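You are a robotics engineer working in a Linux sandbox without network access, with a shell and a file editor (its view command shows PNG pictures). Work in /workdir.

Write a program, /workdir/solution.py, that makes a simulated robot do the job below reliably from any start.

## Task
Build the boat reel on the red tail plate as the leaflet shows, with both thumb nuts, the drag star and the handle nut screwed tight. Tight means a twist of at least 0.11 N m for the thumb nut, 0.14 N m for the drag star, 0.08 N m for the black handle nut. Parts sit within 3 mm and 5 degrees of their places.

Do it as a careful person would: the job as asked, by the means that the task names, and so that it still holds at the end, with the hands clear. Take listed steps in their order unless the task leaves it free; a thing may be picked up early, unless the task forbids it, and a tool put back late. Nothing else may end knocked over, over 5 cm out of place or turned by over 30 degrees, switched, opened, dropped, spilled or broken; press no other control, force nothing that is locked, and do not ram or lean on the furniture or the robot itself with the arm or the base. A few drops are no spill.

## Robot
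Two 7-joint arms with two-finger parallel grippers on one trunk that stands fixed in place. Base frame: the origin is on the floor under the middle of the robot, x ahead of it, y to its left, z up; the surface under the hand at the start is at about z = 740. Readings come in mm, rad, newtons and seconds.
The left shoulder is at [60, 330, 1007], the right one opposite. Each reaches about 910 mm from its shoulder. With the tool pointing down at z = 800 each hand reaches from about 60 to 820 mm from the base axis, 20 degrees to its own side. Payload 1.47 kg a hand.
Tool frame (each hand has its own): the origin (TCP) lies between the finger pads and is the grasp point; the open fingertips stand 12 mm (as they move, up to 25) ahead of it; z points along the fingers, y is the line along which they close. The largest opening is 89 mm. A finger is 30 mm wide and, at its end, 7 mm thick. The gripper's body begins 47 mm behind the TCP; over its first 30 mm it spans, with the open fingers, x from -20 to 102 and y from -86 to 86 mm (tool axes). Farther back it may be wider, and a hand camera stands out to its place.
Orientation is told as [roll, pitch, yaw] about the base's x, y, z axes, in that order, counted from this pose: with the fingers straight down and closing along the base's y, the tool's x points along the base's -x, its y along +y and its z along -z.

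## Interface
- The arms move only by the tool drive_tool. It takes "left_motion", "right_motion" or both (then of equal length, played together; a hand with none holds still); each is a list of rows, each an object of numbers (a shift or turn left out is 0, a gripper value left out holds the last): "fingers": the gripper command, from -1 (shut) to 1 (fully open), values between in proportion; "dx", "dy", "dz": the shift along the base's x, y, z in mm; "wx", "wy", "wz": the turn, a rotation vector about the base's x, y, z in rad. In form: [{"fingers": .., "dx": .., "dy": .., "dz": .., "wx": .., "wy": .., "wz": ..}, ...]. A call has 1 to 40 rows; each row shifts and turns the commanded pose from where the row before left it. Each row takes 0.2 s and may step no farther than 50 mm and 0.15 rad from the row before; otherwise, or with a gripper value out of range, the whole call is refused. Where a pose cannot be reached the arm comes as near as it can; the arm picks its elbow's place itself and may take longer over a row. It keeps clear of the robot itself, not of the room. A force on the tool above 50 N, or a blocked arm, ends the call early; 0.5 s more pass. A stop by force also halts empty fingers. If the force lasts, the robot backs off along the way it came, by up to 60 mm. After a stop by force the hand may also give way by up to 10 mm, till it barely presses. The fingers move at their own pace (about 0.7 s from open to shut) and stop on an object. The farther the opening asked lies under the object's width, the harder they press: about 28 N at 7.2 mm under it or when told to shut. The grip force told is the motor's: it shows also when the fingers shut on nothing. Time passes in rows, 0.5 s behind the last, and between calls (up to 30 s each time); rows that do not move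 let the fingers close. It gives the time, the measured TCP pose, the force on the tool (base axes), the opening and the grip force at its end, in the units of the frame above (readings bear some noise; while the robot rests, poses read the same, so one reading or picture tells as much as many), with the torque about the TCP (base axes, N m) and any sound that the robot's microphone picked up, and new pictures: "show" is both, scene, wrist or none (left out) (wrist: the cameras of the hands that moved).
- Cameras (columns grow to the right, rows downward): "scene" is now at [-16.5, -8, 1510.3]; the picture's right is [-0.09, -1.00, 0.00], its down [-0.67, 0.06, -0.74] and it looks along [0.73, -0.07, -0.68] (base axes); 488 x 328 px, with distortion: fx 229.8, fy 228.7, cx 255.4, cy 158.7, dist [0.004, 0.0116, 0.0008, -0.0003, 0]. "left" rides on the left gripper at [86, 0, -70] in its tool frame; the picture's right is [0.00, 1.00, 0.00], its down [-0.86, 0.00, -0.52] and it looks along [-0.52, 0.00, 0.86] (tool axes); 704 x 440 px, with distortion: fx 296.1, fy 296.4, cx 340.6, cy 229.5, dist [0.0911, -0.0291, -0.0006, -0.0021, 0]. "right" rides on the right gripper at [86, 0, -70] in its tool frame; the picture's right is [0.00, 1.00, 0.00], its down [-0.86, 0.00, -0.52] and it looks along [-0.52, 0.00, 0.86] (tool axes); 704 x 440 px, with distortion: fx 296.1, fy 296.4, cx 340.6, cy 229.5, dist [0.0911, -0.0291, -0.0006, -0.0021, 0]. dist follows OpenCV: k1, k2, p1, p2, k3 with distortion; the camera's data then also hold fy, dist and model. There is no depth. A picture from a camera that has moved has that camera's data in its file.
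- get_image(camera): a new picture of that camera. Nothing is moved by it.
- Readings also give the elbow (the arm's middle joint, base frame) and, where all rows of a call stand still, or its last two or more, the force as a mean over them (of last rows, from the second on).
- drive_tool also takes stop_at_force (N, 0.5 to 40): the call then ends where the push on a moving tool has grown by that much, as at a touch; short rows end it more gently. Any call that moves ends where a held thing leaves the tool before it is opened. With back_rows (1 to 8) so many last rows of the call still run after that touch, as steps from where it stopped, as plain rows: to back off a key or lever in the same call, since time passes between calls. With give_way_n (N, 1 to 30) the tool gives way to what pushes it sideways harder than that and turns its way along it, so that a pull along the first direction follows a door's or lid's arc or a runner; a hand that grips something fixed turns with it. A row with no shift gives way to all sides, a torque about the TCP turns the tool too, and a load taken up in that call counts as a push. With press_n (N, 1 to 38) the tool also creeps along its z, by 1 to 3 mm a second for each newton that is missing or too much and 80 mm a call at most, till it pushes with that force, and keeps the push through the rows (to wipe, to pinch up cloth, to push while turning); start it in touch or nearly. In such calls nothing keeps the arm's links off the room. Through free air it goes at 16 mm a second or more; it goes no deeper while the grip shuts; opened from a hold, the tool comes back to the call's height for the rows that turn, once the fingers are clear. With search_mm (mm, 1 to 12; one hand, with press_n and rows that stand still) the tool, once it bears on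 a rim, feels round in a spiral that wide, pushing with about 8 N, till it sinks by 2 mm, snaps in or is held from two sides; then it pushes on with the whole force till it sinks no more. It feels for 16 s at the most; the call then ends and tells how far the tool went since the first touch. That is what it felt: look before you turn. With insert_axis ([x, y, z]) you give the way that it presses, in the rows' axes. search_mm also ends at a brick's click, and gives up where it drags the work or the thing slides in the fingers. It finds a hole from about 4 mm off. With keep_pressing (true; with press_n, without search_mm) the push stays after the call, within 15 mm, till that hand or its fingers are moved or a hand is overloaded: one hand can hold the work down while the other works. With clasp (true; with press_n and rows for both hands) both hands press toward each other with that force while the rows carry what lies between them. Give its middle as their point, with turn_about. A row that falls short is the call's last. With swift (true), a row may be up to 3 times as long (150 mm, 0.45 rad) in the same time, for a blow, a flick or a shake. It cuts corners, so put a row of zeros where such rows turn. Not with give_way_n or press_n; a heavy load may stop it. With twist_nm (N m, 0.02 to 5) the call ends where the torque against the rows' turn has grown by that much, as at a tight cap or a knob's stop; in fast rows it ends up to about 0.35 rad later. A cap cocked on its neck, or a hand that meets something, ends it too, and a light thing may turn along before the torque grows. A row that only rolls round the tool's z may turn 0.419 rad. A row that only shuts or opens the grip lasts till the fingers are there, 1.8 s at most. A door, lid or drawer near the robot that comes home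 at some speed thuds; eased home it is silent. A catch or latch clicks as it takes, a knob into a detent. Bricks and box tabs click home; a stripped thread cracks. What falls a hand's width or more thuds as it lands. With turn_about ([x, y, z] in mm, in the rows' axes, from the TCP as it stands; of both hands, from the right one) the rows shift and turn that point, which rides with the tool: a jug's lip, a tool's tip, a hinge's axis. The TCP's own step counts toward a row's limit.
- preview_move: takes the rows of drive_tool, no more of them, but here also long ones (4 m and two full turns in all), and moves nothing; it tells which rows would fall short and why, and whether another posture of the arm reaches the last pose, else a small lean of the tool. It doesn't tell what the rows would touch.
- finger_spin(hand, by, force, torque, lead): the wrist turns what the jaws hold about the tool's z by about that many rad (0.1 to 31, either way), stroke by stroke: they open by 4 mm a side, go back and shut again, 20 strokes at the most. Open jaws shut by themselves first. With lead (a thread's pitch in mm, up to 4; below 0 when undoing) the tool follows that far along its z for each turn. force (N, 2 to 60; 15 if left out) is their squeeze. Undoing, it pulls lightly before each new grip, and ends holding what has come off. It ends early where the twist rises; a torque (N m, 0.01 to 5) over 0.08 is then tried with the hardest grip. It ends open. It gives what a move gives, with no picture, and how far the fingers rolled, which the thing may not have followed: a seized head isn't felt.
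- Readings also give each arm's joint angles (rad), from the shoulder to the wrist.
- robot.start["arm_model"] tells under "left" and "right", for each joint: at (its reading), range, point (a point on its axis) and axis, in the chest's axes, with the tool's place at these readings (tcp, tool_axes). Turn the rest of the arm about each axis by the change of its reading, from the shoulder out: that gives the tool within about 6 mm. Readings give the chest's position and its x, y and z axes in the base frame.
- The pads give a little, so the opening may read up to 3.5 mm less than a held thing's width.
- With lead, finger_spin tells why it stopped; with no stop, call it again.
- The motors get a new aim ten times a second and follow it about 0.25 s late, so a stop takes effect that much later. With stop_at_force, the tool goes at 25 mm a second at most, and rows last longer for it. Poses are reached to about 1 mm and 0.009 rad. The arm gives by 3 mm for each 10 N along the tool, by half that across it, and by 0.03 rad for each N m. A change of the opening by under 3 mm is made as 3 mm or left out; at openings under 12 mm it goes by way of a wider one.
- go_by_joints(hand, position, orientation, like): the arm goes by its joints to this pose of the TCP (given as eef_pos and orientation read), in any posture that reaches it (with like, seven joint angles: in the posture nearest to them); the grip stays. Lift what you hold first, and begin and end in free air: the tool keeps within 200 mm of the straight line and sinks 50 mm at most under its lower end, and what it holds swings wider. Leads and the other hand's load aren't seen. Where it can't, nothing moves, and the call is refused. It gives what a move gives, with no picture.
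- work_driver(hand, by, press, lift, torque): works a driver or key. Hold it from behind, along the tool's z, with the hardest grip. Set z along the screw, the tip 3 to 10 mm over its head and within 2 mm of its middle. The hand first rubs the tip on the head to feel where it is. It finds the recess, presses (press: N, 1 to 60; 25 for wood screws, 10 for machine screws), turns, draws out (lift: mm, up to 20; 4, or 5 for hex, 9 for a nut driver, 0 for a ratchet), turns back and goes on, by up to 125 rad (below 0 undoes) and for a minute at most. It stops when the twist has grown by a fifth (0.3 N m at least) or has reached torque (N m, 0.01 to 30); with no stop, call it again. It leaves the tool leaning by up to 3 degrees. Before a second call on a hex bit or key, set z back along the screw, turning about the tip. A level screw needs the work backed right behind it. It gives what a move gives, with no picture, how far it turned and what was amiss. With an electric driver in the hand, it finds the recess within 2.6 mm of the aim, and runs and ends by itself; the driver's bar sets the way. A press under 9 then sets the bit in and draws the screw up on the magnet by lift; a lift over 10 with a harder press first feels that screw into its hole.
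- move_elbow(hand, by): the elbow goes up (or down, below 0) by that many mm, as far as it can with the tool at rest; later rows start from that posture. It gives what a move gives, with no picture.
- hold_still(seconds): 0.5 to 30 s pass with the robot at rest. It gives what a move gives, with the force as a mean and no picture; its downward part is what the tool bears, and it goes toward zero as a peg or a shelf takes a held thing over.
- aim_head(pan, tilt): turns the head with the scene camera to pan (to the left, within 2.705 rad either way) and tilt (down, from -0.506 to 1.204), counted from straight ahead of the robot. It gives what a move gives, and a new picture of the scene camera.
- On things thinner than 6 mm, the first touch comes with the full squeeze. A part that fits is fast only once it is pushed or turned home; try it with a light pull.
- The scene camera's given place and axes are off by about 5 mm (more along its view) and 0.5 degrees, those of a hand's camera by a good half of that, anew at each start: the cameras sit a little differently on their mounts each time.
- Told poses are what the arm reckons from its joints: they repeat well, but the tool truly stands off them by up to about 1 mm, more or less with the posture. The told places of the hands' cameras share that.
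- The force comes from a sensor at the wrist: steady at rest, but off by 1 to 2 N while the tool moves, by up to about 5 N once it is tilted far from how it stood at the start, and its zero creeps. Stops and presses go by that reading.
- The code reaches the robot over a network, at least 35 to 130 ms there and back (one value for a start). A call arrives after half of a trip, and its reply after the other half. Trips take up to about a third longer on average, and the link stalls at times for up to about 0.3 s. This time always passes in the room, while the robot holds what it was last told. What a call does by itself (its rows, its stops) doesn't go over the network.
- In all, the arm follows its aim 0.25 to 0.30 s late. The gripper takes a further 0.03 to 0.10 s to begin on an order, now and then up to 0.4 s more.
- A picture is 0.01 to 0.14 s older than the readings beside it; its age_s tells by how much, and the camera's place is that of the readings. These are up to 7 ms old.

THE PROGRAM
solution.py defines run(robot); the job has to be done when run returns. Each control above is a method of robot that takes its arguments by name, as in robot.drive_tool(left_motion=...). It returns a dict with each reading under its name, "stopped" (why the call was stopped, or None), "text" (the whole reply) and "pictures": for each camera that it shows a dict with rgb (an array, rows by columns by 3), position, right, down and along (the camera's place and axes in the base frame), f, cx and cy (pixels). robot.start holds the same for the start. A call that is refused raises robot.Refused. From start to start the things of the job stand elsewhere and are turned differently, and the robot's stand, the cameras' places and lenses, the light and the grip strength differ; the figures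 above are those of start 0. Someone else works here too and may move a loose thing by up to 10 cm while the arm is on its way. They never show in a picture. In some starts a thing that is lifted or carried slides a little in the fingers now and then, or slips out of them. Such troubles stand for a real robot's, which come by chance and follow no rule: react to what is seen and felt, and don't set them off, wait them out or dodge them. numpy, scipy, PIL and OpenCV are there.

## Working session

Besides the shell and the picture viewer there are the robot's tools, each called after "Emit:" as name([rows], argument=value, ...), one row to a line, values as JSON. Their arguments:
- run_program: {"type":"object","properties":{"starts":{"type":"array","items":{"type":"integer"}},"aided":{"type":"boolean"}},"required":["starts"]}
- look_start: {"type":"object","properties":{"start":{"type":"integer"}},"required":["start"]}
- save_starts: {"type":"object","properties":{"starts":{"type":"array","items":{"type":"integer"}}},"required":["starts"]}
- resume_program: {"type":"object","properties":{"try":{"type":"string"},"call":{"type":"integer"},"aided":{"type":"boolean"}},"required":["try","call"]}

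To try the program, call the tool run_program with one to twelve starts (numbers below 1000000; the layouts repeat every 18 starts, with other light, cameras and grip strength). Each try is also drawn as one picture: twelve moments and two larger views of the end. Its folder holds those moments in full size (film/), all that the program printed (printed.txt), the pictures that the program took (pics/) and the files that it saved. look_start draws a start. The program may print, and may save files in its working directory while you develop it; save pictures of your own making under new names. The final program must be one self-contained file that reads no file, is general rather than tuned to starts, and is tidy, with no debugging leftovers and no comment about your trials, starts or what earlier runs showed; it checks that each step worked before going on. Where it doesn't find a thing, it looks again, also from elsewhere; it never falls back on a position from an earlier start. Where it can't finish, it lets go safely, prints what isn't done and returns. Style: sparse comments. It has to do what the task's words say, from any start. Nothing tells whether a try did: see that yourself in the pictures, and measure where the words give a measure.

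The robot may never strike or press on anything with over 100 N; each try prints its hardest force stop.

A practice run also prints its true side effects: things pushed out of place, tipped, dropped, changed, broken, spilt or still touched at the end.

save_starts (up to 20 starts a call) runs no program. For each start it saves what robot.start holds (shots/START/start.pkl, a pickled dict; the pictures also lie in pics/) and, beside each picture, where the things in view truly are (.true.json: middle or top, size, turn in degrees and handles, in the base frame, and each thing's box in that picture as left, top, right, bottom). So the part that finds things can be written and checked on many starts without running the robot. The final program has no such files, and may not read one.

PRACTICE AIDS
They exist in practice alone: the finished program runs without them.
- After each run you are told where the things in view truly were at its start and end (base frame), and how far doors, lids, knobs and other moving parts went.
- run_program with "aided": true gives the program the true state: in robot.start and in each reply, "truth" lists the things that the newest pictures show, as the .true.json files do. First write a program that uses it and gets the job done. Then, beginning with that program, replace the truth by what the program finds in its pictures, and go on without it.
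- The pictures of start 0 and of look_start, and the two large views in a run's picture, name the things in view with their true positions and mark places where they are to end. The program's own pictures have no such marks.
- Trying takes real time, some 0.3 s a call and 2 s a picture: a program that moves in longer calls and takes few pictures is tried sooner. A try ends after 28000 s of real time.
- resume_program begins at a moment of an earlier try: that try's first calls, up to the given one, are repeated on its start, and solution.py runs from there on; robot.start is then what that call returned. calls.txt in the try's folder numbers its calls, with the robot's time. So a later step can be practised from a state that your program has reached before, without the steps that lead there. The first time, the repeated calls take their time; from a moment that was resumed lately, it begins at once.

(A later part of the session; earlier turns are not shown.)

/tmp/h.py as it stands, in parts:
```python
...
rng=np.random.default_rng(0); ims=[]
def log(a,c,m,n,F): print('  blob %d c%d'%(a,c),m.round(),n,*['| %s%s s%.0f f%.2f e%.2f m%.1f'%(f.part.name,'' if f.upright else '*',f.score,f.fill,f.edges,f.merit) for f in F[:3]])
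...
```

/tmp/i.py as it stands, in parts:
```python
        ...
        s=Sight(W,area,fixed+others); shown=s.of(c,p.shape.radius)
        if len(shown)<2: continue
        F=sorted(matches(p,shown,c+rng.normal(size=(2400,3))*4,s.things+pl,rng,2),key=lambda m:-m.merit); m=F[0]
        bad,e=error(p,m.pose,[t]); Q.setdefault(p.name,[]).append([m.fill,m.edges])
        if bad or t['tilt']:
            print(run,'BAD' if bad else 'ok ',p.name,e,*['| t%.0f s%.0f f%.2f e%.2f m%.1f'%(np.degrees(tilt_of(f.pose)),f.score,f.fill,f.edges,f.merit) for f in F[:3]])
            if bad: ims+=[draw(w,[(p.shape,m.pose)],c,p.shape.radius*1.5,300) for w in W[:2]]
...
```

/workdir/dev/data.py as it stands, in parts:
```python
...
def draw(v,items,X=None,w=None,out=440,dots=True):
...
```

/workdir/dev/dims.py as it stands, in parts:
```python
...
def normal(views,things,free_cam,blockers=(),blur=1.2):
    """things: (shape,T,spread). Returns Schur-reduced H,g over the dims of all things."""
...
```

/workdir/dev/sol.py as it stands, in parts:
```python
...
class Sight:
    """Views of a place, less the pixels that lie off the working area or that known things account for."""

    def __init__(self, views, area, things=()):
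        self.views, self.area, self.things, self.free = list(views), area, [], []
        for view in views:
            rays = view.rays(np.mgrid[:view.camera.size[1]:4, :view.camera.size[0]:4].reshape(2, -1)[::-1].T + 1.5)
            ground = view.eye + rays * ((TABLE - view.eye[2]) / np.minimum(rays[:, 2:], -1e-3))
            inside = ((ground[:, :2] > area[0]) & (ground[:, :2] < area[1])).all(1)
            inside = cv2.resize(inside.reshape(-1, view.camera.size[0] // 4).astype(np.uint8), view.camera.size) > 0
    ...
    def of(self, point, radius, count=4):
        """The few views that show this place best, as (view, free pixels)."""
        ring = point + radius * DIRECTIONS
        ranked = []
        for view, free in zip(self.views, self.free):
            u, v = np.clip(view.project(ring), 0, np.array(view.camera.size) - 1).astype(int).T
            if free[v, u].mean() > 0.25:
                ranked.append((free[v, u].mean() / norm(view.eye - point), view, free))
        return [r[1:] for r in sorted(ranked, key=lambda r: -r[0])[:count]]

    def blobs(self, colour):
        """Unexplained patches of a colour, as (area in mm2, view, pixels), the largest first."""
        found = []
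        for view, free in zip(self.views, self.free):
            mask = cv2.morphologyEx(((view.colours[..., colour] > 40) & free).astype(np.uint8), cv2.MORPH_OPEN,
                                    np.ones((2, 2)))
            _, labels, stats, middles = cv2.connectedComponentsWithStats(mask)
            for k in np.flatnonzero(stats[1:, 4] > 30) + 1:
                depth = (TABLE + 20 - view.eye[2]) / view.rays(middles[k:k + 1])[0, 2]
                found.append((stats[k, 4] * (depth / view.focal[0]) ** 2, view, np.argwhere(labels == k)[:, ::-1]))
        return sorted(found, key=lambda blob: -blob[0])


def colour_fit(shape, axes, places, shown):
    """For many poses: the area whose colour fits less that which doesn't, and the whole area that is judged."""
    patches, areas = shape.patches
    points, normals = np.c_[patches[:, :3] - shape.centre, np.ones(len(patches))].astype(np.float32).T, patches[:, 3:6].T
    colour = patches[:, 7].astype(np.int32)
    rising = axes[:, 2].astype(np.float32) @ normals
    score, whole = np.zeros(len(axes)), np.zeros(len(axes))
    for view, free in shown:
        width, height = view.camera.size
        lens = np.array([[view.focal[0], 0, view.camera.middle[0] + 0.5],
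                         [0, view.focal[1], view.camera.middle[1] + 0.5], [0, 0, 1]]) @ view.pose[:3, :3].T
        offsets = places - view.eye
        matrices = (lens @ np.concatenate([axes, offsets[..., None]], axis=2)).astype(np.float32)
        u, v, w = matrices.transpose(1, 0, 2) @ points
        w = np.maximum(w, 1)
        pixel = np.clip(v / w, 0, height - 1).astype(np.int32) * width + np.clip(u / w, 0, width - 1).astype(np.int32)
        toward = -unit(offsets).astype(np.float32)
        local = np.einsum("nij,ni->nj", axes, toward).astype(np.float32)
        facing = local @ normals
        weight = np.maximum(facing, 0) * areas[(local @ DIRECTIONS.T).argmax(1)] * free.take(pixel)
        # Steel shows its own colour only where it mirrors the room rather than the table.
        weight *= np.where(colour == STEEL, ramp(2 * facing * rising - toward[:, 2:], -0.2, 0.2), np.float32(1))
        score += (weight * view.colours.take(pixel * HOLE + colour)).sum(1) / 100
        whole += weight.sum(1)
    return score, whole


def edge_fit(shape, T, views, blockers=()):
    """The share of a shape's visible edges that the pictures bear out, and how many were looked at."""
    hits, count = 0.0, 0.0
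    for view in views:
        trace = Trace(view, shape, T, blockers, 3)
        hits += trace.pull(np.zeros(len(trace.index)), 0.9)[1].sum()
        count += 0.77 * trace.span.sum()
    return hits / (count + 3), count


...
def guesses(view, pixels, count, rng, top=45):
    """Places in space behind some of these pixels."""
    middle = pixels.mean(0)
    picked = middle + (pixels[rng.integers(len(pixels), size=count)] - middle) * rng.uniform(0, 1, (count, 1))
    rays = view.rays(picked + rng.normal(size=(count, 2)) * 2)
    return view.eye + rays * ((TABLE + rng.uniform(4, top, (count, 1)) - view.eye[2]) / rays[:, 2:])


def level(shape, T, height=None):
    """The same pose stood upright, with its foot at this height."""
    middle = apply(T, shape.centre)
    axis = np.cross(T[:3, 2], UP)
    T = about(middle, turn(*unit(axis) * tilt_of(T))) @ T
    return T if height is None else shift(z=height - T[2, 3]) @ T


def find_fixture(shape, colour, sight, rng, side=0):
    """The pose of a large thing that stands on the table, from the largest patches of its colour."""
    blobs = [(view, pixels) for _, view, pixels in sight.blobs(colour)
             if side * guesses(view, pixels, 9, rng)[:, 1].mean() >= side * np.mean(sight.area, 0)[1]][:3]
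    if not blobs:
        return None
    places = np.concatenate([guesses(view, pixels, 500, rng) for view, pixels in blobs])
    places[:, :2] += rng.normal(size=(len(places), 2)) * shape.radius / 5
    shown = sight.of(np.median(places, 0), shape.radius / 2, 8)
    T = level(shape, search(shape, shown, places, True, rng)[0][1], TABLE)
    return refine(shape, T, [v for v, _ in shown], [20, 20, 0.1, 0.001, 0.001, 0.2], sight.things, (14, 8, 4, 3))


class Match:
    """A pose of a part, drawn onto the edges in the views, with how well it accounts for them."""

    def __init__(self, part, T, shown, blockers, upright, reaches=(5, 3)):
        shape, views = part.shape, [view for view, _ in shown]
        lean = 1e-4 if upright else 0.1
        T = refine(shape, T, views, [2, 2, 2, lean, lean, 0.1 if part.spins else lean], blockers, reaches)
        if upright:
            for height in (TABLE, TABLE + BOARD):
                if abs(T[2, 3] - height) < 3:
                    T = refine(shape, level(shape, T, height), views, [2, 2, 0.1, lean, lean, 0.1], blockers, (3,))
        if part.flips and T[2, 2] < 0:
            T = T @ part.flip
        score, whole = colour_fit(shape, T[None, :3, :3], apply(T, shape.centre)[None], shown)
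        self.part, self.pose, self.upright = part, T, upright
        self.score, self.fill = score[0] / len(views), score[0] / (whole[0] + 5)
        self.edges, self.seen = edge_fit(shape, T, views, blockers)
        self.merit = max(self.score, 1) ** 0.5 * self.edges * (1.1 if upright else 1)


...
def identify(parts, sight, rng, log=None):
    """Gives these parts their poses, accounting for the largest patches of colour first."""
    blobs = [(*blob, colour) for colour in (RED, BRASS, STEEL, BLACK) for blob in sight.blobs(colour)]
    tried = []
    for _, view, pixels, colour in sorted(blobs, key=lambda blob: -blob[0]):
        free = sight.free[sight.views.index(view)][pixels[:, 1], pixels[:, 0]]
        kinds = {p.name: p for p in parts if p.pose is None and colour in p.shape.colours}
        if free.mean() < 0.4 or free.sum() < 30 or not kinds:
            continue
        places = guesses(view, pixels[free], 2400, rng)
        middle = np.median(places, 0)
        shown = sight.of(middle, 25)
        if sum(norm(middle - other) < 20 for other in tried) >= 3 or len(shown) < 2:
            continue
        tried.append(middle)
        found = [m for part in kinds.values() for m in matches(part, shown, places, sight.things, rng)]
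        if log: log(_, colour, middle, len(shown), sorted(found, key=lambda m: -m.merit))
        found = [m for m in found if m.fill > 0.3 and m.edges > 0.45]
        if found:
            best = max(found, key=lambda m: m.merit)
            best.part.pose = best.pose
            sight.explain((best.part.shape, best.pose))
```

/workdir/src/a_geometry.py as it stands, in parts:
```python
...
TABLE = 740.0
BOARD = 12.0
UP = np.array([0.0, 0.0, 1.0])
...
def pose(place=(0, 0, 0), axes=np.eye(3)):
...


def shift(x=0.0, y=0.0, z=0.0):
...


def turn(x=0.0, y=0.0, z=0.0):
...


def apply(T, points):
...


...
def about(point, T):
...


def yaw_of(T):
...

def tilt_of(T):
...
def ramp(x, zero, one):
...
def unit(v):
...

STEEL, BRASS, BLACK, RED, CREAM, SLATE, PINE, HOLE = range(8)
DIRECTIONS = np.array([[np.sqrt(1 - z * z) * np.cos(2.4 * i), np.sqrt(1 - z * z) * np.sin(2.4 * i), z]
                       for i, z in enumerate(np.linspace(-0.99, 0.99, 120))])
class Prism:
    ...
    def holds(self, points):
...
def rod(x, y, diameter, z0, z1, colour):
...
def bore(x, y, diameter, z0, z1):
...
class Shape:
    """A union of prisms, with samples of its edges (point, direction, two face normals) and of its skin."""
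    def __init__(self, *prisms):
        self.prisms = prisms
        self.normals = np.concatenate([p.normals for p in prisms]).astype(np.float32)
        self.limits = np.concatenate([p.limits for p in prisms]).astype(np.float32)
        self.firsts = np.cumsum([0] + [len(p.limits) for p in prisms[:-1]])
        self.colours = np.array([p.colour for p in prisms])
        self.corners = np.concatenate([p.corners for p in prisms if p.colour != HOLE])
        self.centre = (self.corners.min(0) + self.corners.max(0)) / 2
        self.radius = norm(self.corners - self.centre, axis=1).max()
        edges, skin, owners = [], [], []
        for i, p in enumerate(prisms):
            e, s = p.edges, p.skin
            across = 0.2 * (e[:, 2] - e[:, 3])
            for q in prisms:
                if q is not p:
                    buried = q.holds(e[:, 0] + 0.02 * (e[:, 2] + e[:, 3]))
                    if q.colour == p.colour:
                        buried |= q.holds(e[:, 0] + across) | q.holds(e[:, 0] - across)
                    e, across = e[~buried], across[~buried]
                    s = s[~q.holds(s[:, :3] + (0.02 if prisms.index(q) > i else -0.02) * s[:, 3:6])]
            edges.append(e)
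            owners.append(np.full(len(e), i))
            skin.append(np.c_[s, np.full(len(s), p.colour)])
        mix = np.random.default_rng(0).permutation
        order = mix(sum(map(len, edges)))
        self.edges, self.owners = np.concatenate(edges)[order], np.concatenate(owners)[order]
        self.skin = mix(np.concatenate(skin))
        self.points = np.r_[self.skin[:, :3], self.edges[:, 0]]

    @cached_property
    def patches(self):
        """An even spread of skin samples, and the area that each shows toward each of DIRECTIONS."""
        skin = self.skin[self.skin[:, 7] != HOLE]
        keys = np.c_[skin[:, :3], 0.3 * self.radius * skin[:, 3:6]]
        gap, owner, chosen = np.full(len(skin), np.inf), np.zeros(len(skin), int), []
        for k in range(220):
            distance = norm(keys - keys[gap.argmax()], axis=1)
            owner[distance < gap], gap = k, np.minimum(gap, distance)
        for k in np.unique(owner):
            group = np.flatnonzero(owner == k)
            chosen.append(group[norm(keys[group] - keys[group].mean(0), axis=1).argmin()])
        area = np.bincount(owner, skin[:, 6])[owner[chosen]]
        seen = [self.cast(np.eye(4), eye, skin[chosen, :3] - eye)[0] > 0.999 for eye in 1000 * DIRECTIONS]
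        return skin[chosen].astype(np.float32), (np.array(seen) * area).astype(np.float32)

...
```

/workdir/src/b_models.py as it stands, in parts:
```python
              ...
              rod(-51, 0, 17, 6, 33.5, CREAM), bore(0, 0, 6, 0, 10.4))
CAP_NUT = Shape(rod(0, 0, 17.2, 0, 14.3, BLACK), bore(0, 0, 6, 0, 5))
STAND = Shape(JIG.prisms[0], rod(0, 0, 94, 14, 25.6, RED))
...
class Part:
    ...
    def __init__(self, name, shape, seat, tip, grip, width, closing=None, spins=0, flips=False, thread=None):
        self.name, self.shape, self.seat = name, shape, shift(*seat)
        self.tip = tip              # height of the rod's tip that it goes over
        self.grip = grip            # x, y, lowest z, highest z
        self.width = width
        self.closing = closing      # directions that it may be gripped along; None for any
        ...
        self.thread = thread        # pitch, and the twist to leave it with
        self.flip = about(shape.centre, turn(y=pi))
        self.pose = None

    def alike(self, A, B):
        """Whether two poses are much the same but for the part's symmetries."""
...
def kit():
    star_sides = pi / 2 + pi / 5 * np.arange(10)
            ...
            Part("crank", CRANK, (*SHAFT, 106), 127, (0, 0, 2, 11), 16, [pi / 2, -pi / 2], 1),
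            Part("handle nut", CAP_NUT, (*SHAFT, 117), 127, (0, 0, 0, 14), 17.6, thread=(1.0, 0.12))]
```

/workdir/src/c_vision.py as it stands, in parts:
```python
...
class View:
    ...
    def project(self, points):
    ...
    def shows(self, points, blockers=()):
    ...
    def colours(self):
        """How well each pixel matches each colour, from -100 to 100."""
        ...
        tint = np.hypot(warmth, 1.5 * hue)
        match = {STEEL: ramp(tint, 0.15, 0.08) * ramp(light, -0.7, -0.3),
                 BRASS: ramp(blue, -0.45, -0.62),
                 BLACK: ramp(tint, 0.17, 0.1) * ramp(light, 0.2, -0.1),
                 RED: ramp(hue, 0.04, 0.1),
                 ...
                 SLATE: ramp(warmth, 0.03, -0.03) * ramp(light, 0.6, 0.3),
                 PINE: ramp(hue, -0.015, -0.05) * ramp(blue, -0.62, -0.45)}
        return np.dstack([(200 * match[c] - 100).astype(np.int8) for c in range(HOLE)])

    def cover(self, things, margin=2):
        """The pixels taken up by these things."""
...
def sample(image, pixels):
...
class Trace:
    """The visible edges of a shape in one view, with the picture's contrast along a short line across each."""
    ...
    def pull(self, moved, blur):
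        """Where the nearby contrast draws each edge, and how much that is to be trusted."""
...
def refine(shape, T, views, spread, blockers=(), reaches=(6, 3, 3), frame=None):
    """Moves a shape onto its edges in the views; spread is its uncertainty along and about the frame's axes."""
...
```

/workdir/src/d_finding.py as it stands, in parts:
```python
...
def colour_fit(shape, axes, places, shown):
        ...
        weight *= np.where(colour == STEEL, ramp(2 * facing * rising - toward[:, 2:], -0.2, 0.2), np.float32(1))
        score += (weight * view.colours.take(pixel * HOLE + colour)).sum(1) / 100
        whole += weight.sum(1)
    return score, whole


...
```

View /workdir/v/b.png

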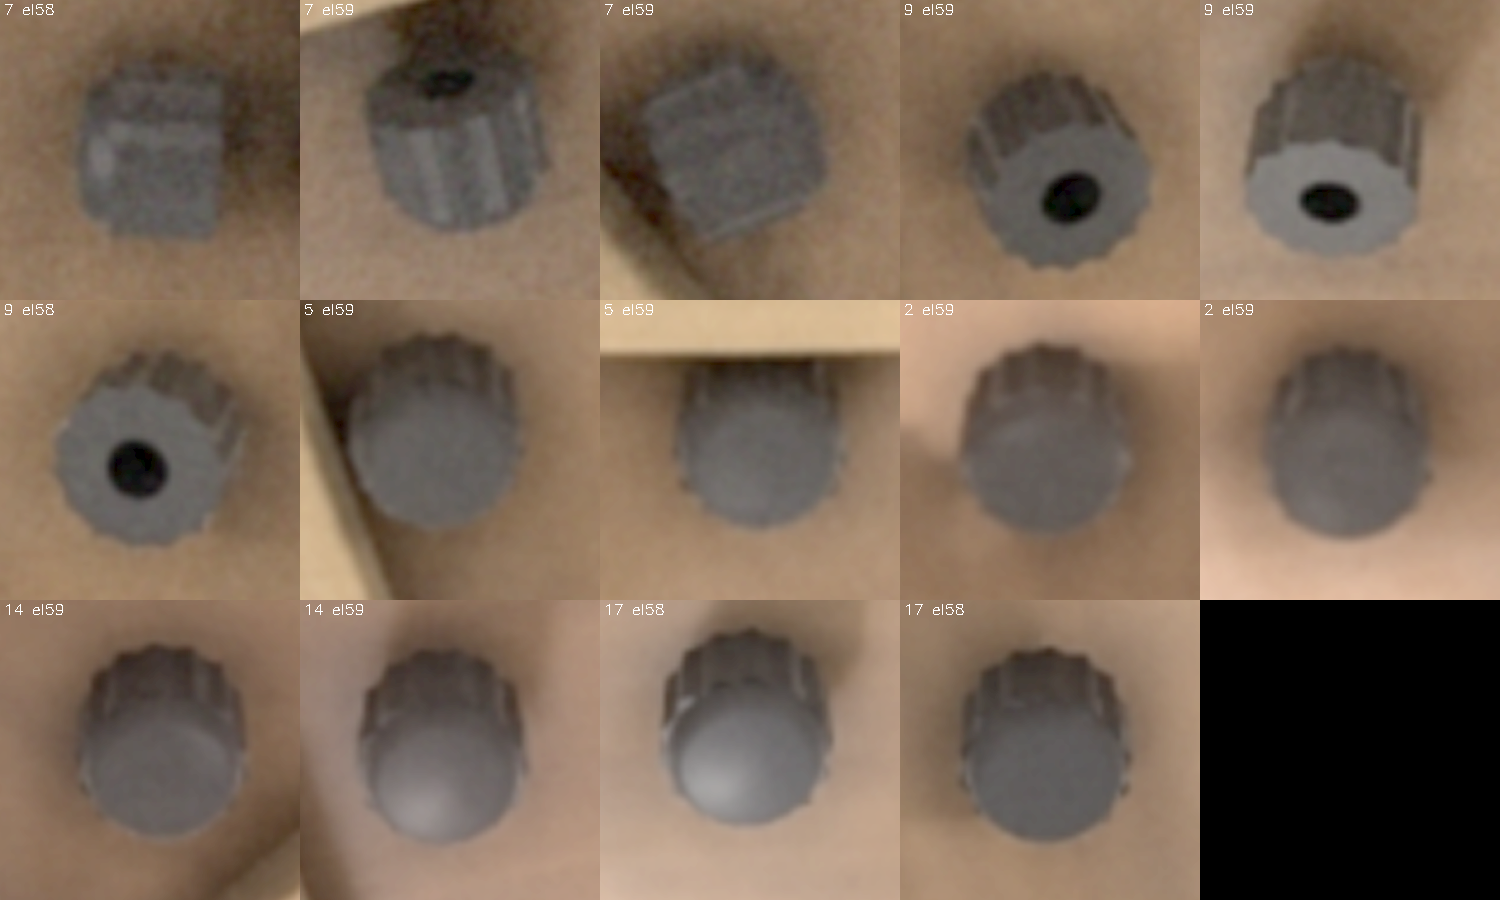

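```bash
cd /workdir; python - <<'E'
s=open('src/b_models.py').read()
s=s.replace("CAP_NUT = Shape(rod(0, 0, 17.2, 0, 14.3, BLACK), bore(0, 0, 6, 0, 5))","CAP_NUT = Shape(rod(0, 0, 17.3, 0, 12, BLACK), rod(0, 0, 12.5, 12, 14.8, BLACK), bore(0, 0, 5.8, 0, 5))")
s=s.replace("(0, 0, 0, 14), 17.6","(0, 0, 0, 12), 17.6")
open('src/b_models.py','w').write(s)
s=open('src/a_geometry.py').read()
s=s.replace('''        skin = self.skin[self.skin[:, 7] != HOLE]
        keys = np.c_[skin[:, :3], 0.3 * self.radius * skin[:, 3:6]]
''','''        skin = self.skin[(self.skin[:, 7] != HOLE) | (abs(self.skin[:, 5]) > 0.5)]
        keys = np.c_[skin[:, :3], 0.3 * self.radius * skin[:, 3:6], 99 * (skin[:, 7] == HOLE)]
''')
open('src/a_geometry.py','w').write(s)
s=open('src/c_vision.py').read()
s=s.replace("BLACK: ramp(tint, 0.17, 0.1) * ramp(light, 0.2, -0.1),","BLACK: ramp(tint + 0.07 * np.maximum(light, -0.9), 0.15, 0.1) * ramp(light, 0.25, -0.05),")
s=s.replace('''ramp(blue, -0.62, -0.45)}
        return np.dstack([(200 * match[c] - 100).astype(np.int8) for c in range(HOLE)])''','''ramp(blue, -0.62, -0.45),
                 HOLE: 0.5 + 0.5 * np.maximum(ramp(light, -1.2, -1.8), ramp(dip, 0.3, 0.8))}
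        return np.dstack([(200 * match[c] - 100).astype(np.int8) for c in COLOURS])''')
s=s.replace('''        match = {''','''        dip = cv2.morphologyEx(light, cv2.MORPH_BLACKHAT, np.ones((9, 9)))
        match = {''')
open('src/c_vision.py','w').write(s)
s=open('src/a_geometry.py').read()
s=s.replace("PINE, HOLE = range(8)","PINE, HOLE = COLOURS = range(8)")
s=s.replace("area = np.bincount(owner, skin[:, 6])[owner[chosen]]","area = np.bincount(owner, skin[:, 6] * np.where(skin[:, 7] == HOLE, 3, 1))[owner[chosen]]")
open('src/a_geometry.py','w').write(s)
s=open('src/d_finding.py').read()
s=s.replace("pixel * HOLE + colour","pixel * len(COLOURS) + colour").replace("whole += weight.sum(1)","whole += weight @ (colour != HOLE)")
open('src/d_finding.py','w').write(s)
s=open('/tmp/i.py').read()
s=s.replace("; m=F[0]","\n        if not F: print(run,'NONE',n); continue\n        m=F[0]")
open('/tmp/i.py','w').write(s)
E
export OMP_NUM_THREADS=1 OPENBLAS_NUM_THREADS=1; python /tmp/h.py > /tmp/h.txt & python /tmp/i.py; wait; grep -E "BAD|MISS|start" /tmp/h.txt
```

```text
007_start1 ok  foot d[0.  0.4 0.5] tilt 90/90 dyaw 0.0 | t90 s1478 f0.93 e0.79 m30.3 | t0 s30 f0.08 e0.31 m1.9 | t0 s11 f0.03 e0.32 m1.1
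007_start2 ok  foot d[-0.2  0.5 -0.4] tilt 88/90 dyaw 0.0 | t88 s1475 f0.94 e0.71 m27.4 | t86 s1489 f0.94 e0.68 m26.2 | t0 s233 f0.55 e0.18 m3.0
007_start2 ok  drag star d[0.6 0.4 0.2] tilt 17/18 dyaw 0.0 | t17 s826 f1.11 e0.75 m21.5 | t0 s615 f0.78 e0.45 m12.2 | t17 s-105 f-0.14 e0.21 m0.2
007_start4 ok  foot d[ 1.1 -0.1 -0.6] tilt 89/89 dyaw 0.0 | t89 s1498 f0.95 e0.69 m26.6 | t83 s1281 f0.75 e0.35 m12.7 | t0 s180 f0.44 e0.24 m3.5
007_start4 BAD main gear d[ 0.4  0.8 10. ] tilt 11/0 dyaw 0.0 | t11 s821 f1.07 e0.73 m21.0 | t0 s790 f1.08 e0.67 m20.8 | t13 s818 f1.07 e0.71 m20.4
007_start4 ok  spacer d[0.6 0.2 0.1] tilt 31/31 dyaw 0.0 | t31 s552 f1.19 e0.86 m20.2 | t0 s370 f0.79 e0.55 m11.7
007_start4 ok  thumb nut d[ 1.4 -0.4  1.6] tilt 89/90 dyaw 0.0 | t89 s178 f0.75 e0.87 m11.6 | t0 s114 f0.39 e0.63 m7.4
007_start4 BAD thumb nut d[0.8 0.8 0.7] tilt 5/0 dyaw 0.0 | t5 s176 f0.60 e0.88 m11.7 | t0 s147 f0.50 e0.85 m11.3
007_start5 BAD main gear d[-1.2  0.3  5.8] tilt 0/0 dyaw 0.0 | t0 s854 f1.10 e0.85 m27.2 | t10 s865 f1.12 e0.87 m25.5 | t16 s827 f1.08 e0.86 m24.8
007_start5 NONE frame pillar
007_start5 ok  spool d[-0.3 -0.4 -0.1] tilt 15/15 dyaw 0.0 | t15 s2988 f0.91 e0.88 m48.0 | t0 s2065 f0.62 e0.43 m21.5
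007_start5 ok  spacer d[ 1.1 -2.  -0.7] tilt 32/33 dyaw 0.0 | t32 s523 f1.15 e0.82 m18.6 | t0 s378 f0.81 e0.61 m13.0 | t0 s364 f0.78 e0.58 m12.3
007_start7 BAD main gear d[-2.8  2.5  4. ] tilt 0/0 dyaw 0.0 | t0 s862 f1.15 e0.86 m27.6 | t5 s867 f1.14 e0.86 m25.4
007_start7 BAD handle nut d[ 1.  -1.2  0.6] tilt 20/90 dyaw 0.0 | t20 s296 f0.87 e0.63 m10.9 | t21 s296 f0.85 e0.63 m10.9 | t0 s271 f0.78 e0.59 m10.7
007_start8 BAD main gear d[ 0.8  0.9 -0.3] tilt 7/0 dyaw 0.0 | t7 s875 f1.20 e0.73 m21.6 | t0 s849 f1.19 e0.66 m21.3
007_start8 ok  side cover d[1.1 1.2 0.8] tilt 8/8 dyaw 0.0 | t8 s5864 f1.01 e0.84 m64.4 | t8 s5864 f1.01 e0.84 m64.3 | t0 s5512 f0.93 e0.59 m48.1
007_start9 BAD main gear d[-1.5  0.8  5.6] tilt 0/0 dyaw 0.0 | t0 s819 f1.06 e0.87 m27.4 | t1 s822 f1.06 e0.85 m24.4 | t12 s821 f1.06 e0.84 m24.1
007_start9 ok  handle nut d[0.2 1.4 0.2] tilt 165/164 dyaw 0.0 | t165 s336 f1.09 e0.86 m15.8 | t0 s296 f0.84 e0.58 m11.0
007_start9 ok  thumb nut d[0.2 1.6 0. ] tilt 89/90 dyaw 0.0 | t89 s238 f0.98 e0.89 m13.7 | t0 s191 f0.66 e0.70 m10.6
007_start14 BAD main gear d[ 0.8  1.  -0.4] tilt 9/0 dyaw 0.0 | t9 s871 f1.18 e0.66 m19.5 | t0 s798 f1.13 e0.58 m18.1
007_start14 ok  spacer d[-1.9  0.7 -0.1] tilt 104/105 dyaw 0.0 | t104 s392 f1.04 e0.85 m16.8 | t0 s270 f0.58 e0.54 m9.7
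007_start17 ok  main gear d[-0.  -0.3 -1.4] tilt 43/44 dyaw 0.0 | t43 s620 f1.09 e0.72 m17.9 | t0 s499 f0.67 e0.54 m13.4
007_start17 BAD pinion d[-0.8  1.6  0.1] tilt 15/0 dyaw 0.0 | t15 s146 f1.24 e0.66 m8.0 | t0 s139 f1.19 e0.61 m8.0 | t8 s129 f1.07 e0.69 m7.8
007_start17 BAD side cover d[-0.5 -0.8 -9.7] tilt 167/13 dyaw 0.0 | t167 s5128 f0.85 e0.69 m49.5 | t167 s5136 f0.85 e0.69 m49.4 | t0 s4922 f0.80 e0.44 m33.7
006_start13 ok  foot d[ 0.3 -0.  -0.1] tilt 90/90 dyaw 0.0 | t90 s1581 f0.97 e0.77 m30.8 | t0 s102 f0.37 e0.26 m2.9 | t0 s77 f0.22 e0.29 m2.8
main gear [1.06 0.66] [1.11 0.73]
pillar [1.19 0.67] [1.41 0.76]
foot [0.81 0.69] [0.96 0.71]
spool [0.79 0.81] [0.87 0.87]
bridge plate [1.01 0.81] [1.04 0.85]
drag washer [0.88 0.81] [0.94 0.87]
side cover [0.8  0.69] [0.86 0.79]
thumb nut [0.6  0.76] [1.11 0.88]
drag star [0.9  0.63] [1.04 0.78]
handle nut [0.73 0.58] [0.88 0.64]
crank [0.63 0.6 ] [0.75 0.66]
spacer [1.04 0.79] [1.23 0.86]
pinion [1.12 0.64] [1.27 0.68]
007_start1 8s
007_start2 8s
    BAD drag star d[0.4 0.7 0.9] tilt 0/18 dyaw 0.0
    BAD handle nut d[-0.   0.4 -0.5] tilt 8/0 dyaw 0.0
007_start4 7s
    BAD main gear d[-0.7 -0.7  1.3] tilt 7/0 dyaw 0.0
    BAD handle nut d[0.9 0.7 0.5] tilt 8/0 dyaw 0.0
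007_start5 7s
007_start7 7s
    BAD thumb nut d[ 0.2 -0.8 -1.7] tilt 7/0 dyaw 0.0
    BAD handle nut d[ 1.8 -2.2 -1.6] tilt 0/90 dyaw 0.0
007_start8 7s
   MISSING pinion
007_start9 6s
    BAD thumb nut d[0.6 0.9 3.2] tilt 64/90 dyaw 0.0
007_start14 8s
007_start17 7s
006_start13 8s
   MISSING handle nut
```

View /workdir/v/b.png

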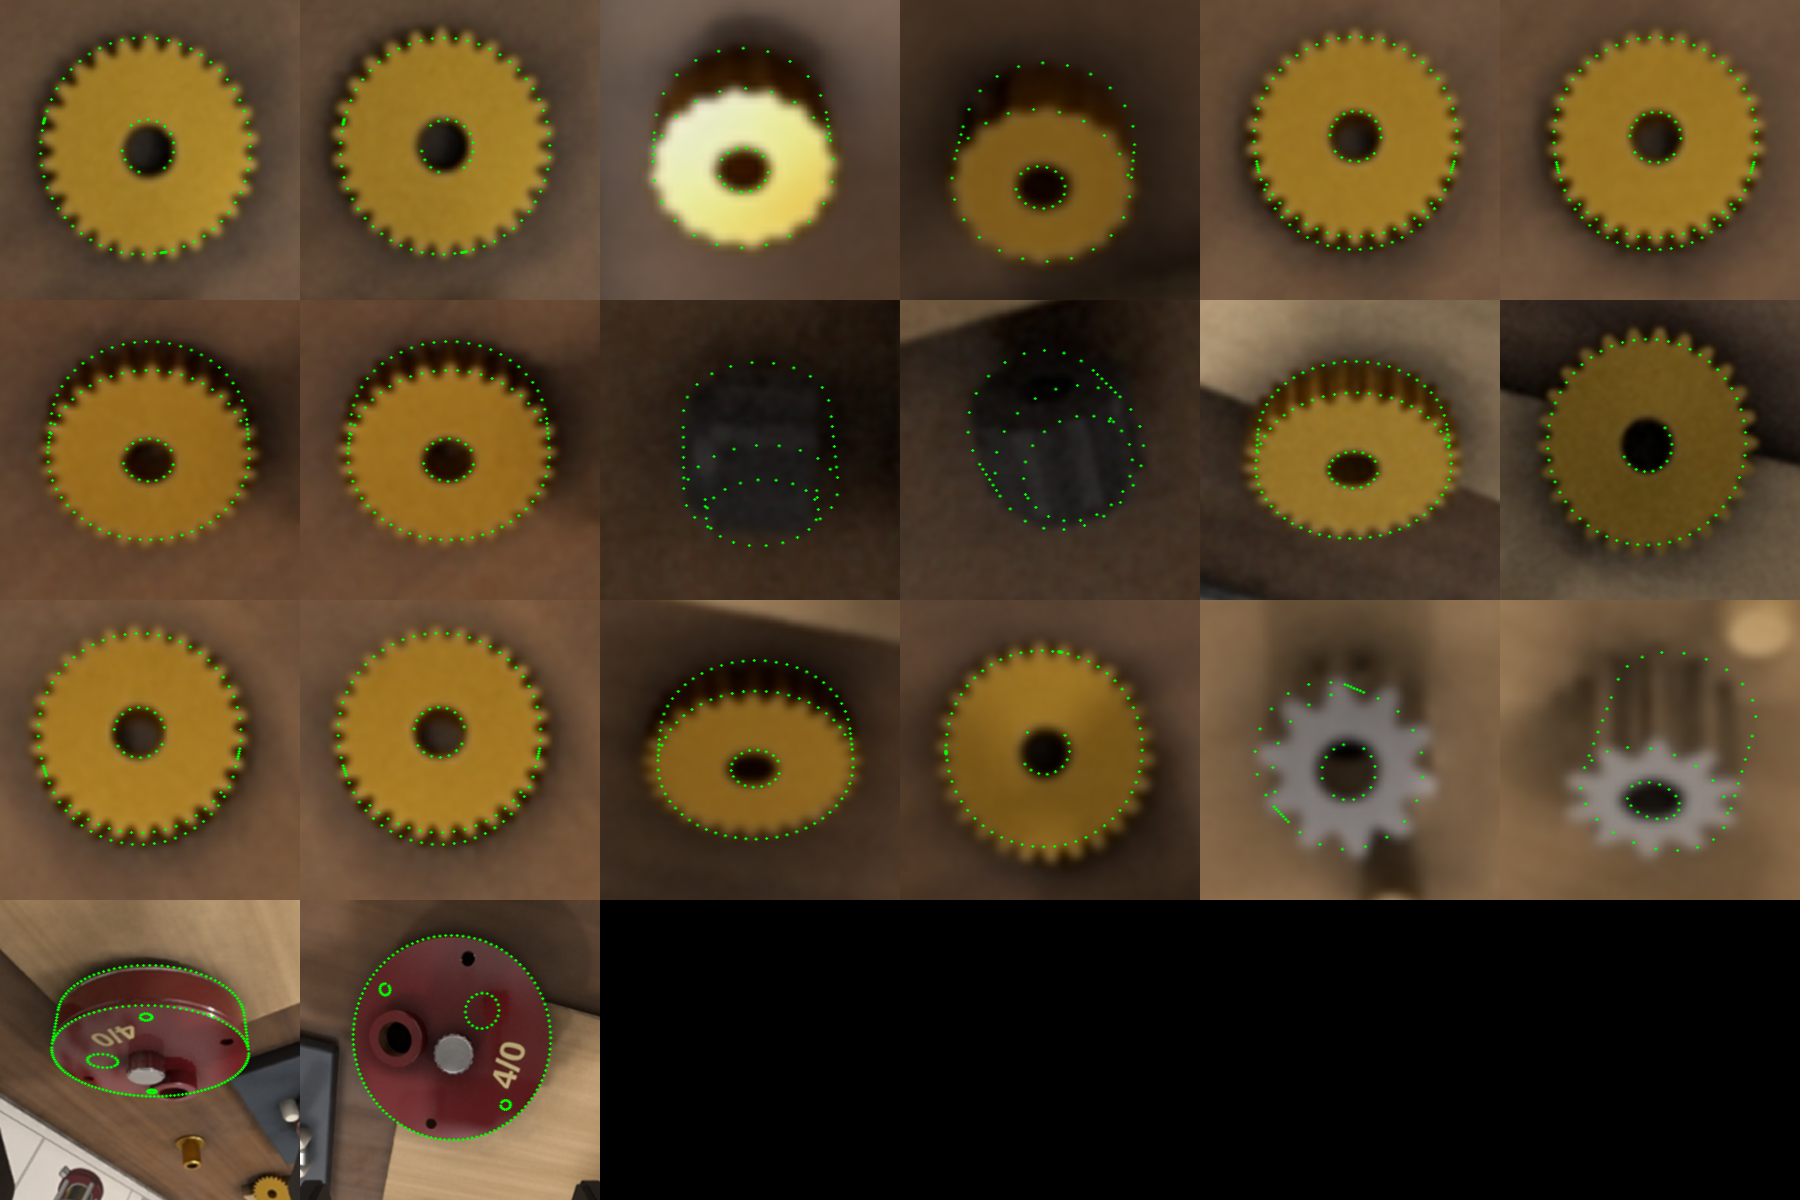

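```bash
cd /workdir; cat > src/d_finding.py <<'E'

# ---------------------------------------------------------------- finding

class Sight:
    """Views of a place, less the pixels that lie off the working area or that known things account for."""

    def __init__(self, views, area, things=()):
        self.views, self.area, self.things, self.free = list(views), area, [], []
        for view in views:
            rays = view.rays(np.mgrid[:view.camera.size[1]:4, :view.camera.size[0]:4].reshape(2, -1)[::-1].T + 1.5)
            ground = view.eye + rays * ((TABLE - view.eye[2]) / np.minimum(rays[:, 2:], -1e-3))
            inside = ((ground[:, :2] > area[0]) & (ground[:, :2] < area[1])).all(1)
            inside = cv2.resize(inside.reshape(-1, view.camera.size[0] // 4).astype(np.uint8), view.camera.size) > 0
            self.free.append(view.camera.valid & inside & ~view.cover(view.fingers, 4))
        self.explain(*things)

    def explain(self, *things):
        self.things += things
        self.free = [free & ~view.cover(things) for view, free in zip(self.views, self.free)]

    def of(self, point, radius, count=4):
        """The few views that show this place best, as (view, free pixels)."""
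        ring = point + radius * DIRECTIONS
        ranked = []
        for view, free in zip(self.views, self.free):
            u, v = np.clip(view.project(ring), 0, np.array(view.camera.size) - 1).astype(int).T
            if free[v, u].mean() > 0.25:
                ranked.append((free[v, u].mean() / norm(view.eye - point), view, free))
        return [r[1:] for r in sorted(ranked, key=lambda r: -r[0])[:count]]

    def blobs(self, colour):
        """Unexplained patches of a colour, as (area in mm2, view, pixels), the largest first."""
        found = []
        for view, free in zip(self.views, self.free):
            mask = ((view.colours[..., colour] > 40) & free).astype(np.uint8)
            mask = cv2.morphologyEx(mask, cv2.MORPH_OPEN, np.ones((2, 2)))
            _, labels, stats, middles = cv2.connectedComponentsWithStats(mask)
            for k in np.flatnonzero(stats[1:, 4] > 30) + 1:
                depth = (TABLE + 20 - view.eye[2]) / view.rays(middles[k:k + 1])[0, 2]
                pixels = np.argwhere(labels == k)[::1 + stats[k, 4] // 400, ::-1]
                found.append((stats[k, 4] * (depth / view.focal[0]) ** 2, view, pixels))
        return sorted(found, key=lambda blob: -blob[0])


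def guesses(view, pixels, count, rng):
    """Places in space behind some of these pixels."""
    middle = pixels.mean(0)
    picked = middle + (pixels[rng.integers(len(pixels), size=count)] - middle) * rng.uniform(0, 1, (count, 1))
    rays = view.rays(picked + rng.normal(size=(count, 2)) * 2)
    return view.eye + rays * ((TABLE + rng.uniform(4, 45, (count, 1)) - view.eye[2]) / rays[:, 2:])


def attitudes(count, lean, rng):
    """Random attitudes that lean by no more than this angle."""
    angles = rng.uniform(-pi, pi, (count, 3))
    angles[:, 1] = np.arccos(rng.uniform(np.cos(lean), 1, count))
    return Rotation.from_euler("zyz", angles).as_matrix()


def colour_fit(shape, axes, places, shown):
    """For many poses: the area whose colour fits less that which doesn't, and the whole area that is judged."""
    patches, areas = shape.patches
    points = np.c_[patches[:, :3] - shape.centre, np.ones(len(patches))].astype(np.float32).T
    normals, colour = patches[:, 3:6].T, patches[:, 7].astype(np.int32)
    rising = axes[:, 2].astype(np.float32) @ normals
    score, whole = np.zeros(len(axes)), np.zeros(len(axes))
    for view, free in shown:
        width, height = view.camera.size
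        lens = np.array([[view.focal[0], 0, view.camera.middle[0] + 0.5],
                         [0, view.focal[1], view.camera.middle[1] + 0.5], [0, 0, 1]]) @ view.pose[:3, :3].T
        offsets = places - view.eye
        matrices = (lens @ np.concatenate([axes, offsets[..., None]], axis=2)).astype(np.float32)
        u, v, w = matrices.transpose(1, 0, 2) @ points
        w = np.maximum(w, 1)
        pixel = np.clip(v / w, 0, height - 1).astype(np.int32) * width + np.clip(u / w, 0, width - 1).astype(np.int32)
        toward = -unit(offsets).astype(np.float32)
        local = np.einsum("nij,ni->nj", axes, toward).astype(np.float32)
        facing = local @ normals
        weight = np.maximum(facing, 0) * areas[(local @ DIRECTIONS.T).argmax(1)] * free.take(pixel)
        # Steel shows its own colour only where it mirrors the room rather than the table.
        weight *= np.where(colour == STEEL, ramp(2 * facing * rising - toward[:, 2:], -0.2, 0.2), np.float32(1))
        score += (weight * view.colours.take(pixel * len(COLOURS) + colour)).sum(1) / 100
        whole += weight @ (colour != HOLE)
    return score, whole


def hole_fit(shape, axes, places, views):
    """For many poses: how much darker than their rims those holes look that face a camera."""
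    ring = np.array([[np.cos(a), np.sin(a), 0] for a in np.arange(8) * pi / 4])
    score = np.zeros(len(axes))
    for (middle, radius, side), view in itertools.product(shape.mouths, views):
        spots = np.r_[0.4 * radius * ring, (radius + 2) * ring] + middle - shape.centre
        spots = spots @ axes.transpose(0, 2, 1) + places[:, None]
        light = np.log(sample(view.rgb, view.project(spots)).mean(2) + 6)
        depth = np.sort(light[:, 8:], axis=1)[:, 1] - light[:, :8].mean(1)
        facing = side * (axes[:, :, 2] * unit(view.eye - places)).sum(1)
        score += ramp(facing, 0.15, 0.4) * (np.clip(depth, 0, 0.8) - 0.2) * view.shows(spots[:, 0])
    return score


def edge_fit(shape, T, views, blockers=()):
    """The share of a shape's visible edges that the pictures bear out, and how many were looked at."""
    hits, count = 0.0, 0.0
    for view in views:
        trace = Trace(view, shape, T, blockers, 3)
        hits += trace.pull(np.zeros(len(trace.index)), 0.9)[1].sum()
        count += 0.77 * trace.span.sum()
    return hits / (count + 3), count


def search(shape, shown, places, lean, rng, chains=14):
    """The poses that fit the colours best, grown from guesses at the shape's middle; the best first."""
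    corners = (shape.corners - shape.centre)[::1 + len(shape.corners) // 100]
    freedom, brood = (np.ones(3), 40) if lean else (UP, 24)

    def judge(axes, places):
        lowest = (axes[:, 2] @ corners.T).min(1)
        places[:, 2] = np.clip(places[:, 2], TABLE - 1 - lowest, TABLE + 21 - lowest)
        return colour_fit(shape, axes, places, shown)[0]

    axes, places = attitudes(len(places), lean, rng), places.copy()
    scores = judge(axes, places)
    best = np.argsort(-scores)[:chains]
    for stride in (0.3, 0.25, 0.2, 0.15, 0.11, 0.08, 0.06, 0.04, 0.03):
        jolt = rng.normal(size=(2, brood * len(best), 3)) * rng.uniform(0, stride, (2, brood * len(best), 1))
        jolt[:, ::brood] = 0
        axes = Rotation.from_rotvec(1.5 * jolt[0] * freedom).as_matrix() @ np.repeat(axes[best], brood, 0)
        places = np.repeat(places[best], brood, 0) + jolt[1] * (shape.radius + 10)
        scores = judge(axes, places)
        best = scores.reshape(-1, brood).argmax(1) + brood * np.arange(len(best))
        best = best[np.argsort(-scores[best])[:max(chains // 2, len(best) - 1)]]
    return [pose(places[i], axes[i]) @ shift(*-shape.centre) for i in best if scores[i] > 0]


def level(shape, T, height=None):
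    """The same pose stood upright, with its foot at this height."""
    T = about(apply(T, shape.centre), turn(*unit(np.cross(T[:3, 2], UP)) * tilt_of(T))) @ T
    return T if height is None else shift(z=height - T[2, 3]) @ T


def find_fixture(shape, colour, sight, rng, side=0):
    """The pose of a large thing that stands on the table, from the largest patches of its colour."""
    places = [guesses(view, pixels, 500, rng) for area, view, pixels in sight.blobs(colour) if area > 1500]
    places = [p for p in places if side * (p[:, 1].mean() - np.mean(sight.area, 0)[1]) >= 0][:3]
    if not places:
        return None
    places = np.concatenate(places) + rng.normal(size=(500 * len(places), 3)) * shape.radius / 5
    shown = sight.of(np.median(places, 0), shape.radius / 2, 8)
    for T in search(shape, shown, places, 0, rng)[:1]:
        T = refine(shape, level(shape, T, TABLE), [view for view, _ in shown], [20, 20, 0.1, 1e-4, 1e-4, 0.2],
                   sight.things, (14, 8, 4, 3))
        return T if abs(yaw_of(T)) < pi / 2 else T @ turn(z=pi)


class Match:
    """A pose of a part, drawn onto the edges in the views, with how well it accounts for them."""

    def __init__(self, part, T, shown, blockers, reaches=(5, 3)):
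        shape, views = part.shape, [view for view, _ in shown]
        self.upright = tilt_of(T) < 0.01
        lean = 1e-4 if self.upright else 0.1
        spin = 0.1 if part.spins else lean
        T = refine(shape, T, views, [2, 2, 2, lean, lean, spin], blockers, reaches)
        for height in (TABLE, TABLE + BOARD):
            if self.upright and abs(T[2, 3] - height) < 4:
                T = refine(shape, level(shape, T, height), views, [2, 2, 0.01, lean, lean, spin], blockers, (3,))
        if part.flips and T[2, 2] < 0:
            T = T @ part.flip
        self.part, self.pose, self.middle = part, T, apply(T, shape.centre)
        score, whole = colour_fit(shape, T[None, :3, :3], self.middle[None], shown)
        self.score, self.fill = score[0] / len(views), score[0] / (whole[0] + 5)
        self.holes = hole_fit(shape, T[None, :3, :3], self.middle[None], views)[0]
        self.edges, self.seen = edge_fit(shape, T, views, blockers)
        self.merit = max(self.score, 1) ** 0.5 * self.edges * (1.2 if self.upright else 1)
        if part.blind:
            self.merit *= np.exp(np.clip(self.holes, -1, 1))
        self.sound = self.fill > 0.3 and self.edges > 0.45


def matches(part, shown, places, blockers, rng, each=1):
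    """The best few upright, leaning and other poses of a part at these places."""
    found, shape, views = [], part.shape, [view for view, _ in shown]
    for lean, share in ((0, 0.3), (0.8, 0.4), (pi, 1)):
        kept = []
        for T in search(shape, shown, places[:int(share * len(places))], lean, rng):
            if len(kept) < each and not any(part.alike(T, other) for other in kept):
                kept.append(T)
        for T in kept:
            match = Match(part, T, shown, blockers)
            if part.spins == 1 and norm(shape.centre[:2]) < 1:
                turns = Rotation.from_rotvec(np.arange(0, 2 * pi, 0.025)[:, None] * UP).as_matrix()
                match = Match(part, by_holes(shape, match.pose[:3, :3] @ turns, match.middle, views, rng), shown, blockers)
            found.append(match)
    if part.blind and found:
        middle = max(found, key=lambda m: m.merit).middle
        found.append(Match(part, by_holes(shape, attitudes(4000, pi, rng), middle, views, rng), shown, blockers, (2,)))
    return sorted(found, key=lambda m: -m.merit)


def by_holes(shape, axes, middle, views, rng):
    """Of these attitudes about a known middle, the one that puts the holes on dark spots."""
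    places = middle + rng.normal(size=(len(axes), 3)) * 0.3
    best = hole_fit(shape, axes, places, views).argmax()
    return pose(places[best], axes[best]) @ shift(*-shape.centre)


def identify(parts, sight, rng, log=None):
    """Gives these parts their poses, accounting for the largest patches of colour first."""
    blobs = [(*blob, colour) for colour in (RED, BRASS, STEEL, BLACK) for blob in sight.blobs(colour)]
    tried = []
    for _, view, pixels, colour in sorted(blobs, key=lambda blob: -blob[0]):
        free = sight.free[sight.views.index(view)][pixels[:, 1], pixels[:, 0]]
        kinds = {p.name: p for p in parts if p.pose is None and colour in p.shape.colours}
        if free.mean() < 0.4 or free.sum() < 30 or not kinds:
            continue
        places = guesses(view, pixels[free], 2000, rng)
        middle = np.median(places, 0)
        shown = sight.of(middle, 20)
        if sum(norm(middle - other) < 20 for other in tried) >= 3 or len(shown) < 2:
            continue
        tried.append(middle)
        found = [m for part in kinds.values() for m in matches(part, shown, places, sight.things, rng)]
        if log: log(_, colour, middle, len(shown), sorted(found, key=lambda m: -m.merit))
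        best = max((m for m in found if m.sound), key=lambda m: m.merit, default=None)
        if best:
            best.part.pose = best.pose
            sight.explain((best.part.shape, best.pose))
E
python - <<'E'
s=open('src/a_geometry.py').read()
s=s.replace('''        self.points = np.r_[self.skin[:, :3], self.edges[:, 0]]
''','''        self.points = np.r_[self.skin[:, :3], self.edges[:, 0]]
        self.mouths = []
        for p in prisms:
            low, high = p.corners.min(0), p.corners.max(0)
            for z, side in [(low[2], -1), (high[2], 1)] * (p.colour == HOLE):
                middle = np.r_[(low + high)[:2] / 2, z]
                if not any(q.holds(middle[None])[0] for q in prisms if q is not p):
                    self.mouths.append((middle, (high - low)[0] / 2, side))
''')
open('src/a_geometry.py','w').write(s)
s=open('src/b_models.py').read()
s=s.replace("        self.flip = about","        self.blind = len(shape.mouths) == 1\n        self.flip = about")
open('src/b_models.py','w').write(s)
s=open('src/c_vision.py').read()
s=s.replace("ramp(tint + 0.07 * np.maximum(light, -0.9), 0.15, 0.1)","ramp(tint + 0.05 * np.maximum(light, -0.7), 0.15, 0.1)")
open('src/c_vision.py','w').write(s)
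s=open('/tmp/i.py').read()
s=s.replace("f%.2f e%.2f m%.1f'%(np.degrees(tilt_of(f.pose)),f.score,f.fill,","h%.2f e%.2f m%.1f'%(np.degrees(tilt_of(f.pose)),f.score,f.holes,").replace("if bad or t['tilt']:","if bad or 'handle' in p.name:").replace("if len(shown)<2: continue","if len(shown)<2 or norm(W[0].eye-W[1].eye)<40: continue").replace("print(run,'NONE',n);","print(run,'NONE',n); ims+=[draw(w,others,c,60,300) for w in W[:2]];")
open('/tmp/i.py','w').write(s)
E
export OMP_NUM_THREADS=1 OPENBLAS_NUM_THREADS=1; (python /tmp/h.py > /tmp/h.txt;  python /tmp/h.py 007_start8 | tail -8) & python /tmp/i.py | grep 00; wait; grep -E "BAD|MISS|start" /tmp/h.txt; grep -A16 "start 8 " alltrue.txt | grep -E "pinion|pillar"
```

```text
  blob 331 c1 [ 464. -141.  764.] 4 | thumb nut s261 f0.92 e0.87 m16.8 | thumb nut* s261 f0.91 e0.90 m14.5 | thumb nut* s251 f0.88 e0.90 m14.2
  blob 313 c2 [456.  12. 765.] 4 | handle nut s263 f0.78 e0.67 m13.1 | handle nut* s269 f0.80 e0.70 m11.4 | handle nut* s257 f0.77 e0.71 m11.4
  blob 124 c0 [693. 103. 765.] 4 | pillar s118 f1.30 e0.74 m9.6 | pillar* s108 f1.20 e0.74 m7.7 | pillar* s119 f1.31 e0.58 m6.3
  blob 118 c0 [518. 146. 765.] 3 | pillar s18 f0.61 e0.24 m1.2 | pillar* s23 f0.61 e0.22 m1.1 | pinion* s19 f0.75 e0.23 m1.0
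  blob 114 c0 [733. 174. 764.] 4 | pillar s96 f1.40 e0.72 m8.5 | pillar* s91 f1.30 e0.51 m4.8 | pillar* s79 f1.13 e0.54 m4.8
007_start8 18s
   MISSING pinion
    ok  side cover d[1.1 0.4 0.9] tilt 8/8 dyaw 0.0
007_start1 BAD handle nut d[ 0.7 -0.6 -0.6] tilt 86/0 dyaw 0.0 | t86 s196 h0.32 e0.60 m11.6 | t0 s213 h0.00 e0.64 m11.3 | t8 s209 h0.00 e0.64 m9.3
007_start2 ok  handle nut d[-0.4  0.3 -0.6] tilt 0/0 dyaw 0.0 | t0 s274 h0.00 e0.61 m12.2 | t4 s270 h0.00 e0.64 m10.5 | t5 s272 h0.00 e0.61 m10.1
007_start4 ok  handle nut d[ 0.8  0.6 -0.6] tilt 0/0 dyaw 0.0 | t0 s317 h0.00 e0.65 m14.0 | t3 s310 h0.00 e0.64 m11.2 | t4 s297 h0.00 e0.63 m10.8
007_start5 ok  handle nut d[ 1.3 -1.2 -0.6] tilt 0/0 dyaw 0.0 | t0 s200 h0.00 e0.62 m10.6 | t3 s226 h0.00 e0.63 m9.5 | t12 s224 h0.00 e0.60 m9.0
007_start7 ok  handle nut d[ 0.1 -0.9 -0.3] tilt 88/90 dyaw 0.0 | t88 s268 h0.38 e0.73 m17.5 | t86 s270 h0.37 e0.71 m16.9 | t0 s255 h0.00 e0.60 m11.6
007_start9 ok  handle nut d[0.3 1.5 0.2] tilt 164/164 dyaw 0.0 | t164 s311 h1.80 e0.85 m40.9 | t164 s305 h1.80 e0.85 m40.5 | t17 s292 h0.00 e0.67 m11.5
007_start14 ok  handle nut d[-0.6  1.2 -0.6] tilt 0/0 dyaw 0.0 | t0 s324 h0.00 e0.65 m14.1 | t6 s322 h0.00 e0.65 m11.6 | t7 s312 h0.00 e0.65 m11.4
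007_start17 ok  handle nut d[ 1.2  0.3 -0.6] tilt 0/0 dyaw 0.0 | t0 s295 h0.00 e0.65 m13.3 | t2 s305 h0.00 e0.66 m11.5 | t4 s288 h0.00 e0.66 m11.2
006_start13 ok  handle nut d[ 0.3  1.4 -0.6] tilt 0/0 dyaw 0.0 | t0 s282 h0.00 e0.57 m11.5 | t3 s297 h0.00 e0.59 m10.2 | t7 s262 h0.00 e0.60 m9.8
007_start1 11s
007_start2 11s
007_start4 11s
007_start5 10s
007_start7 10s
    BAD handle nut d[ 1.4 -1.4 -0.3] tilt 96/90 dyaw 0.0
007_start8 12s
   MISSING pinion
007_start9 12s
    BAD thumb nut d[0.6 0.9 3. ] tilt 65/90 dyaw 0.0
007_start14 13s
007_start17 13s
006_start13 17s
    BAD handle nut d[165.7 663.3  -0.6] tilt 0/0 dyaw 0.0
    frame pillar       [685, 95, 762] [12, 12, 44] yaw -114.0 tilt 0 [740.0, 784.0] 
    frame pillar       [731, 183, 762] [12, 12, 44] yaw 127.0 tilt 0 [740.0, 784.0] 
    steel pinion       [482, 544, 746] [13, 13, 12] yaw 20.0 tilt 0 [740.0, 752.0] 
```

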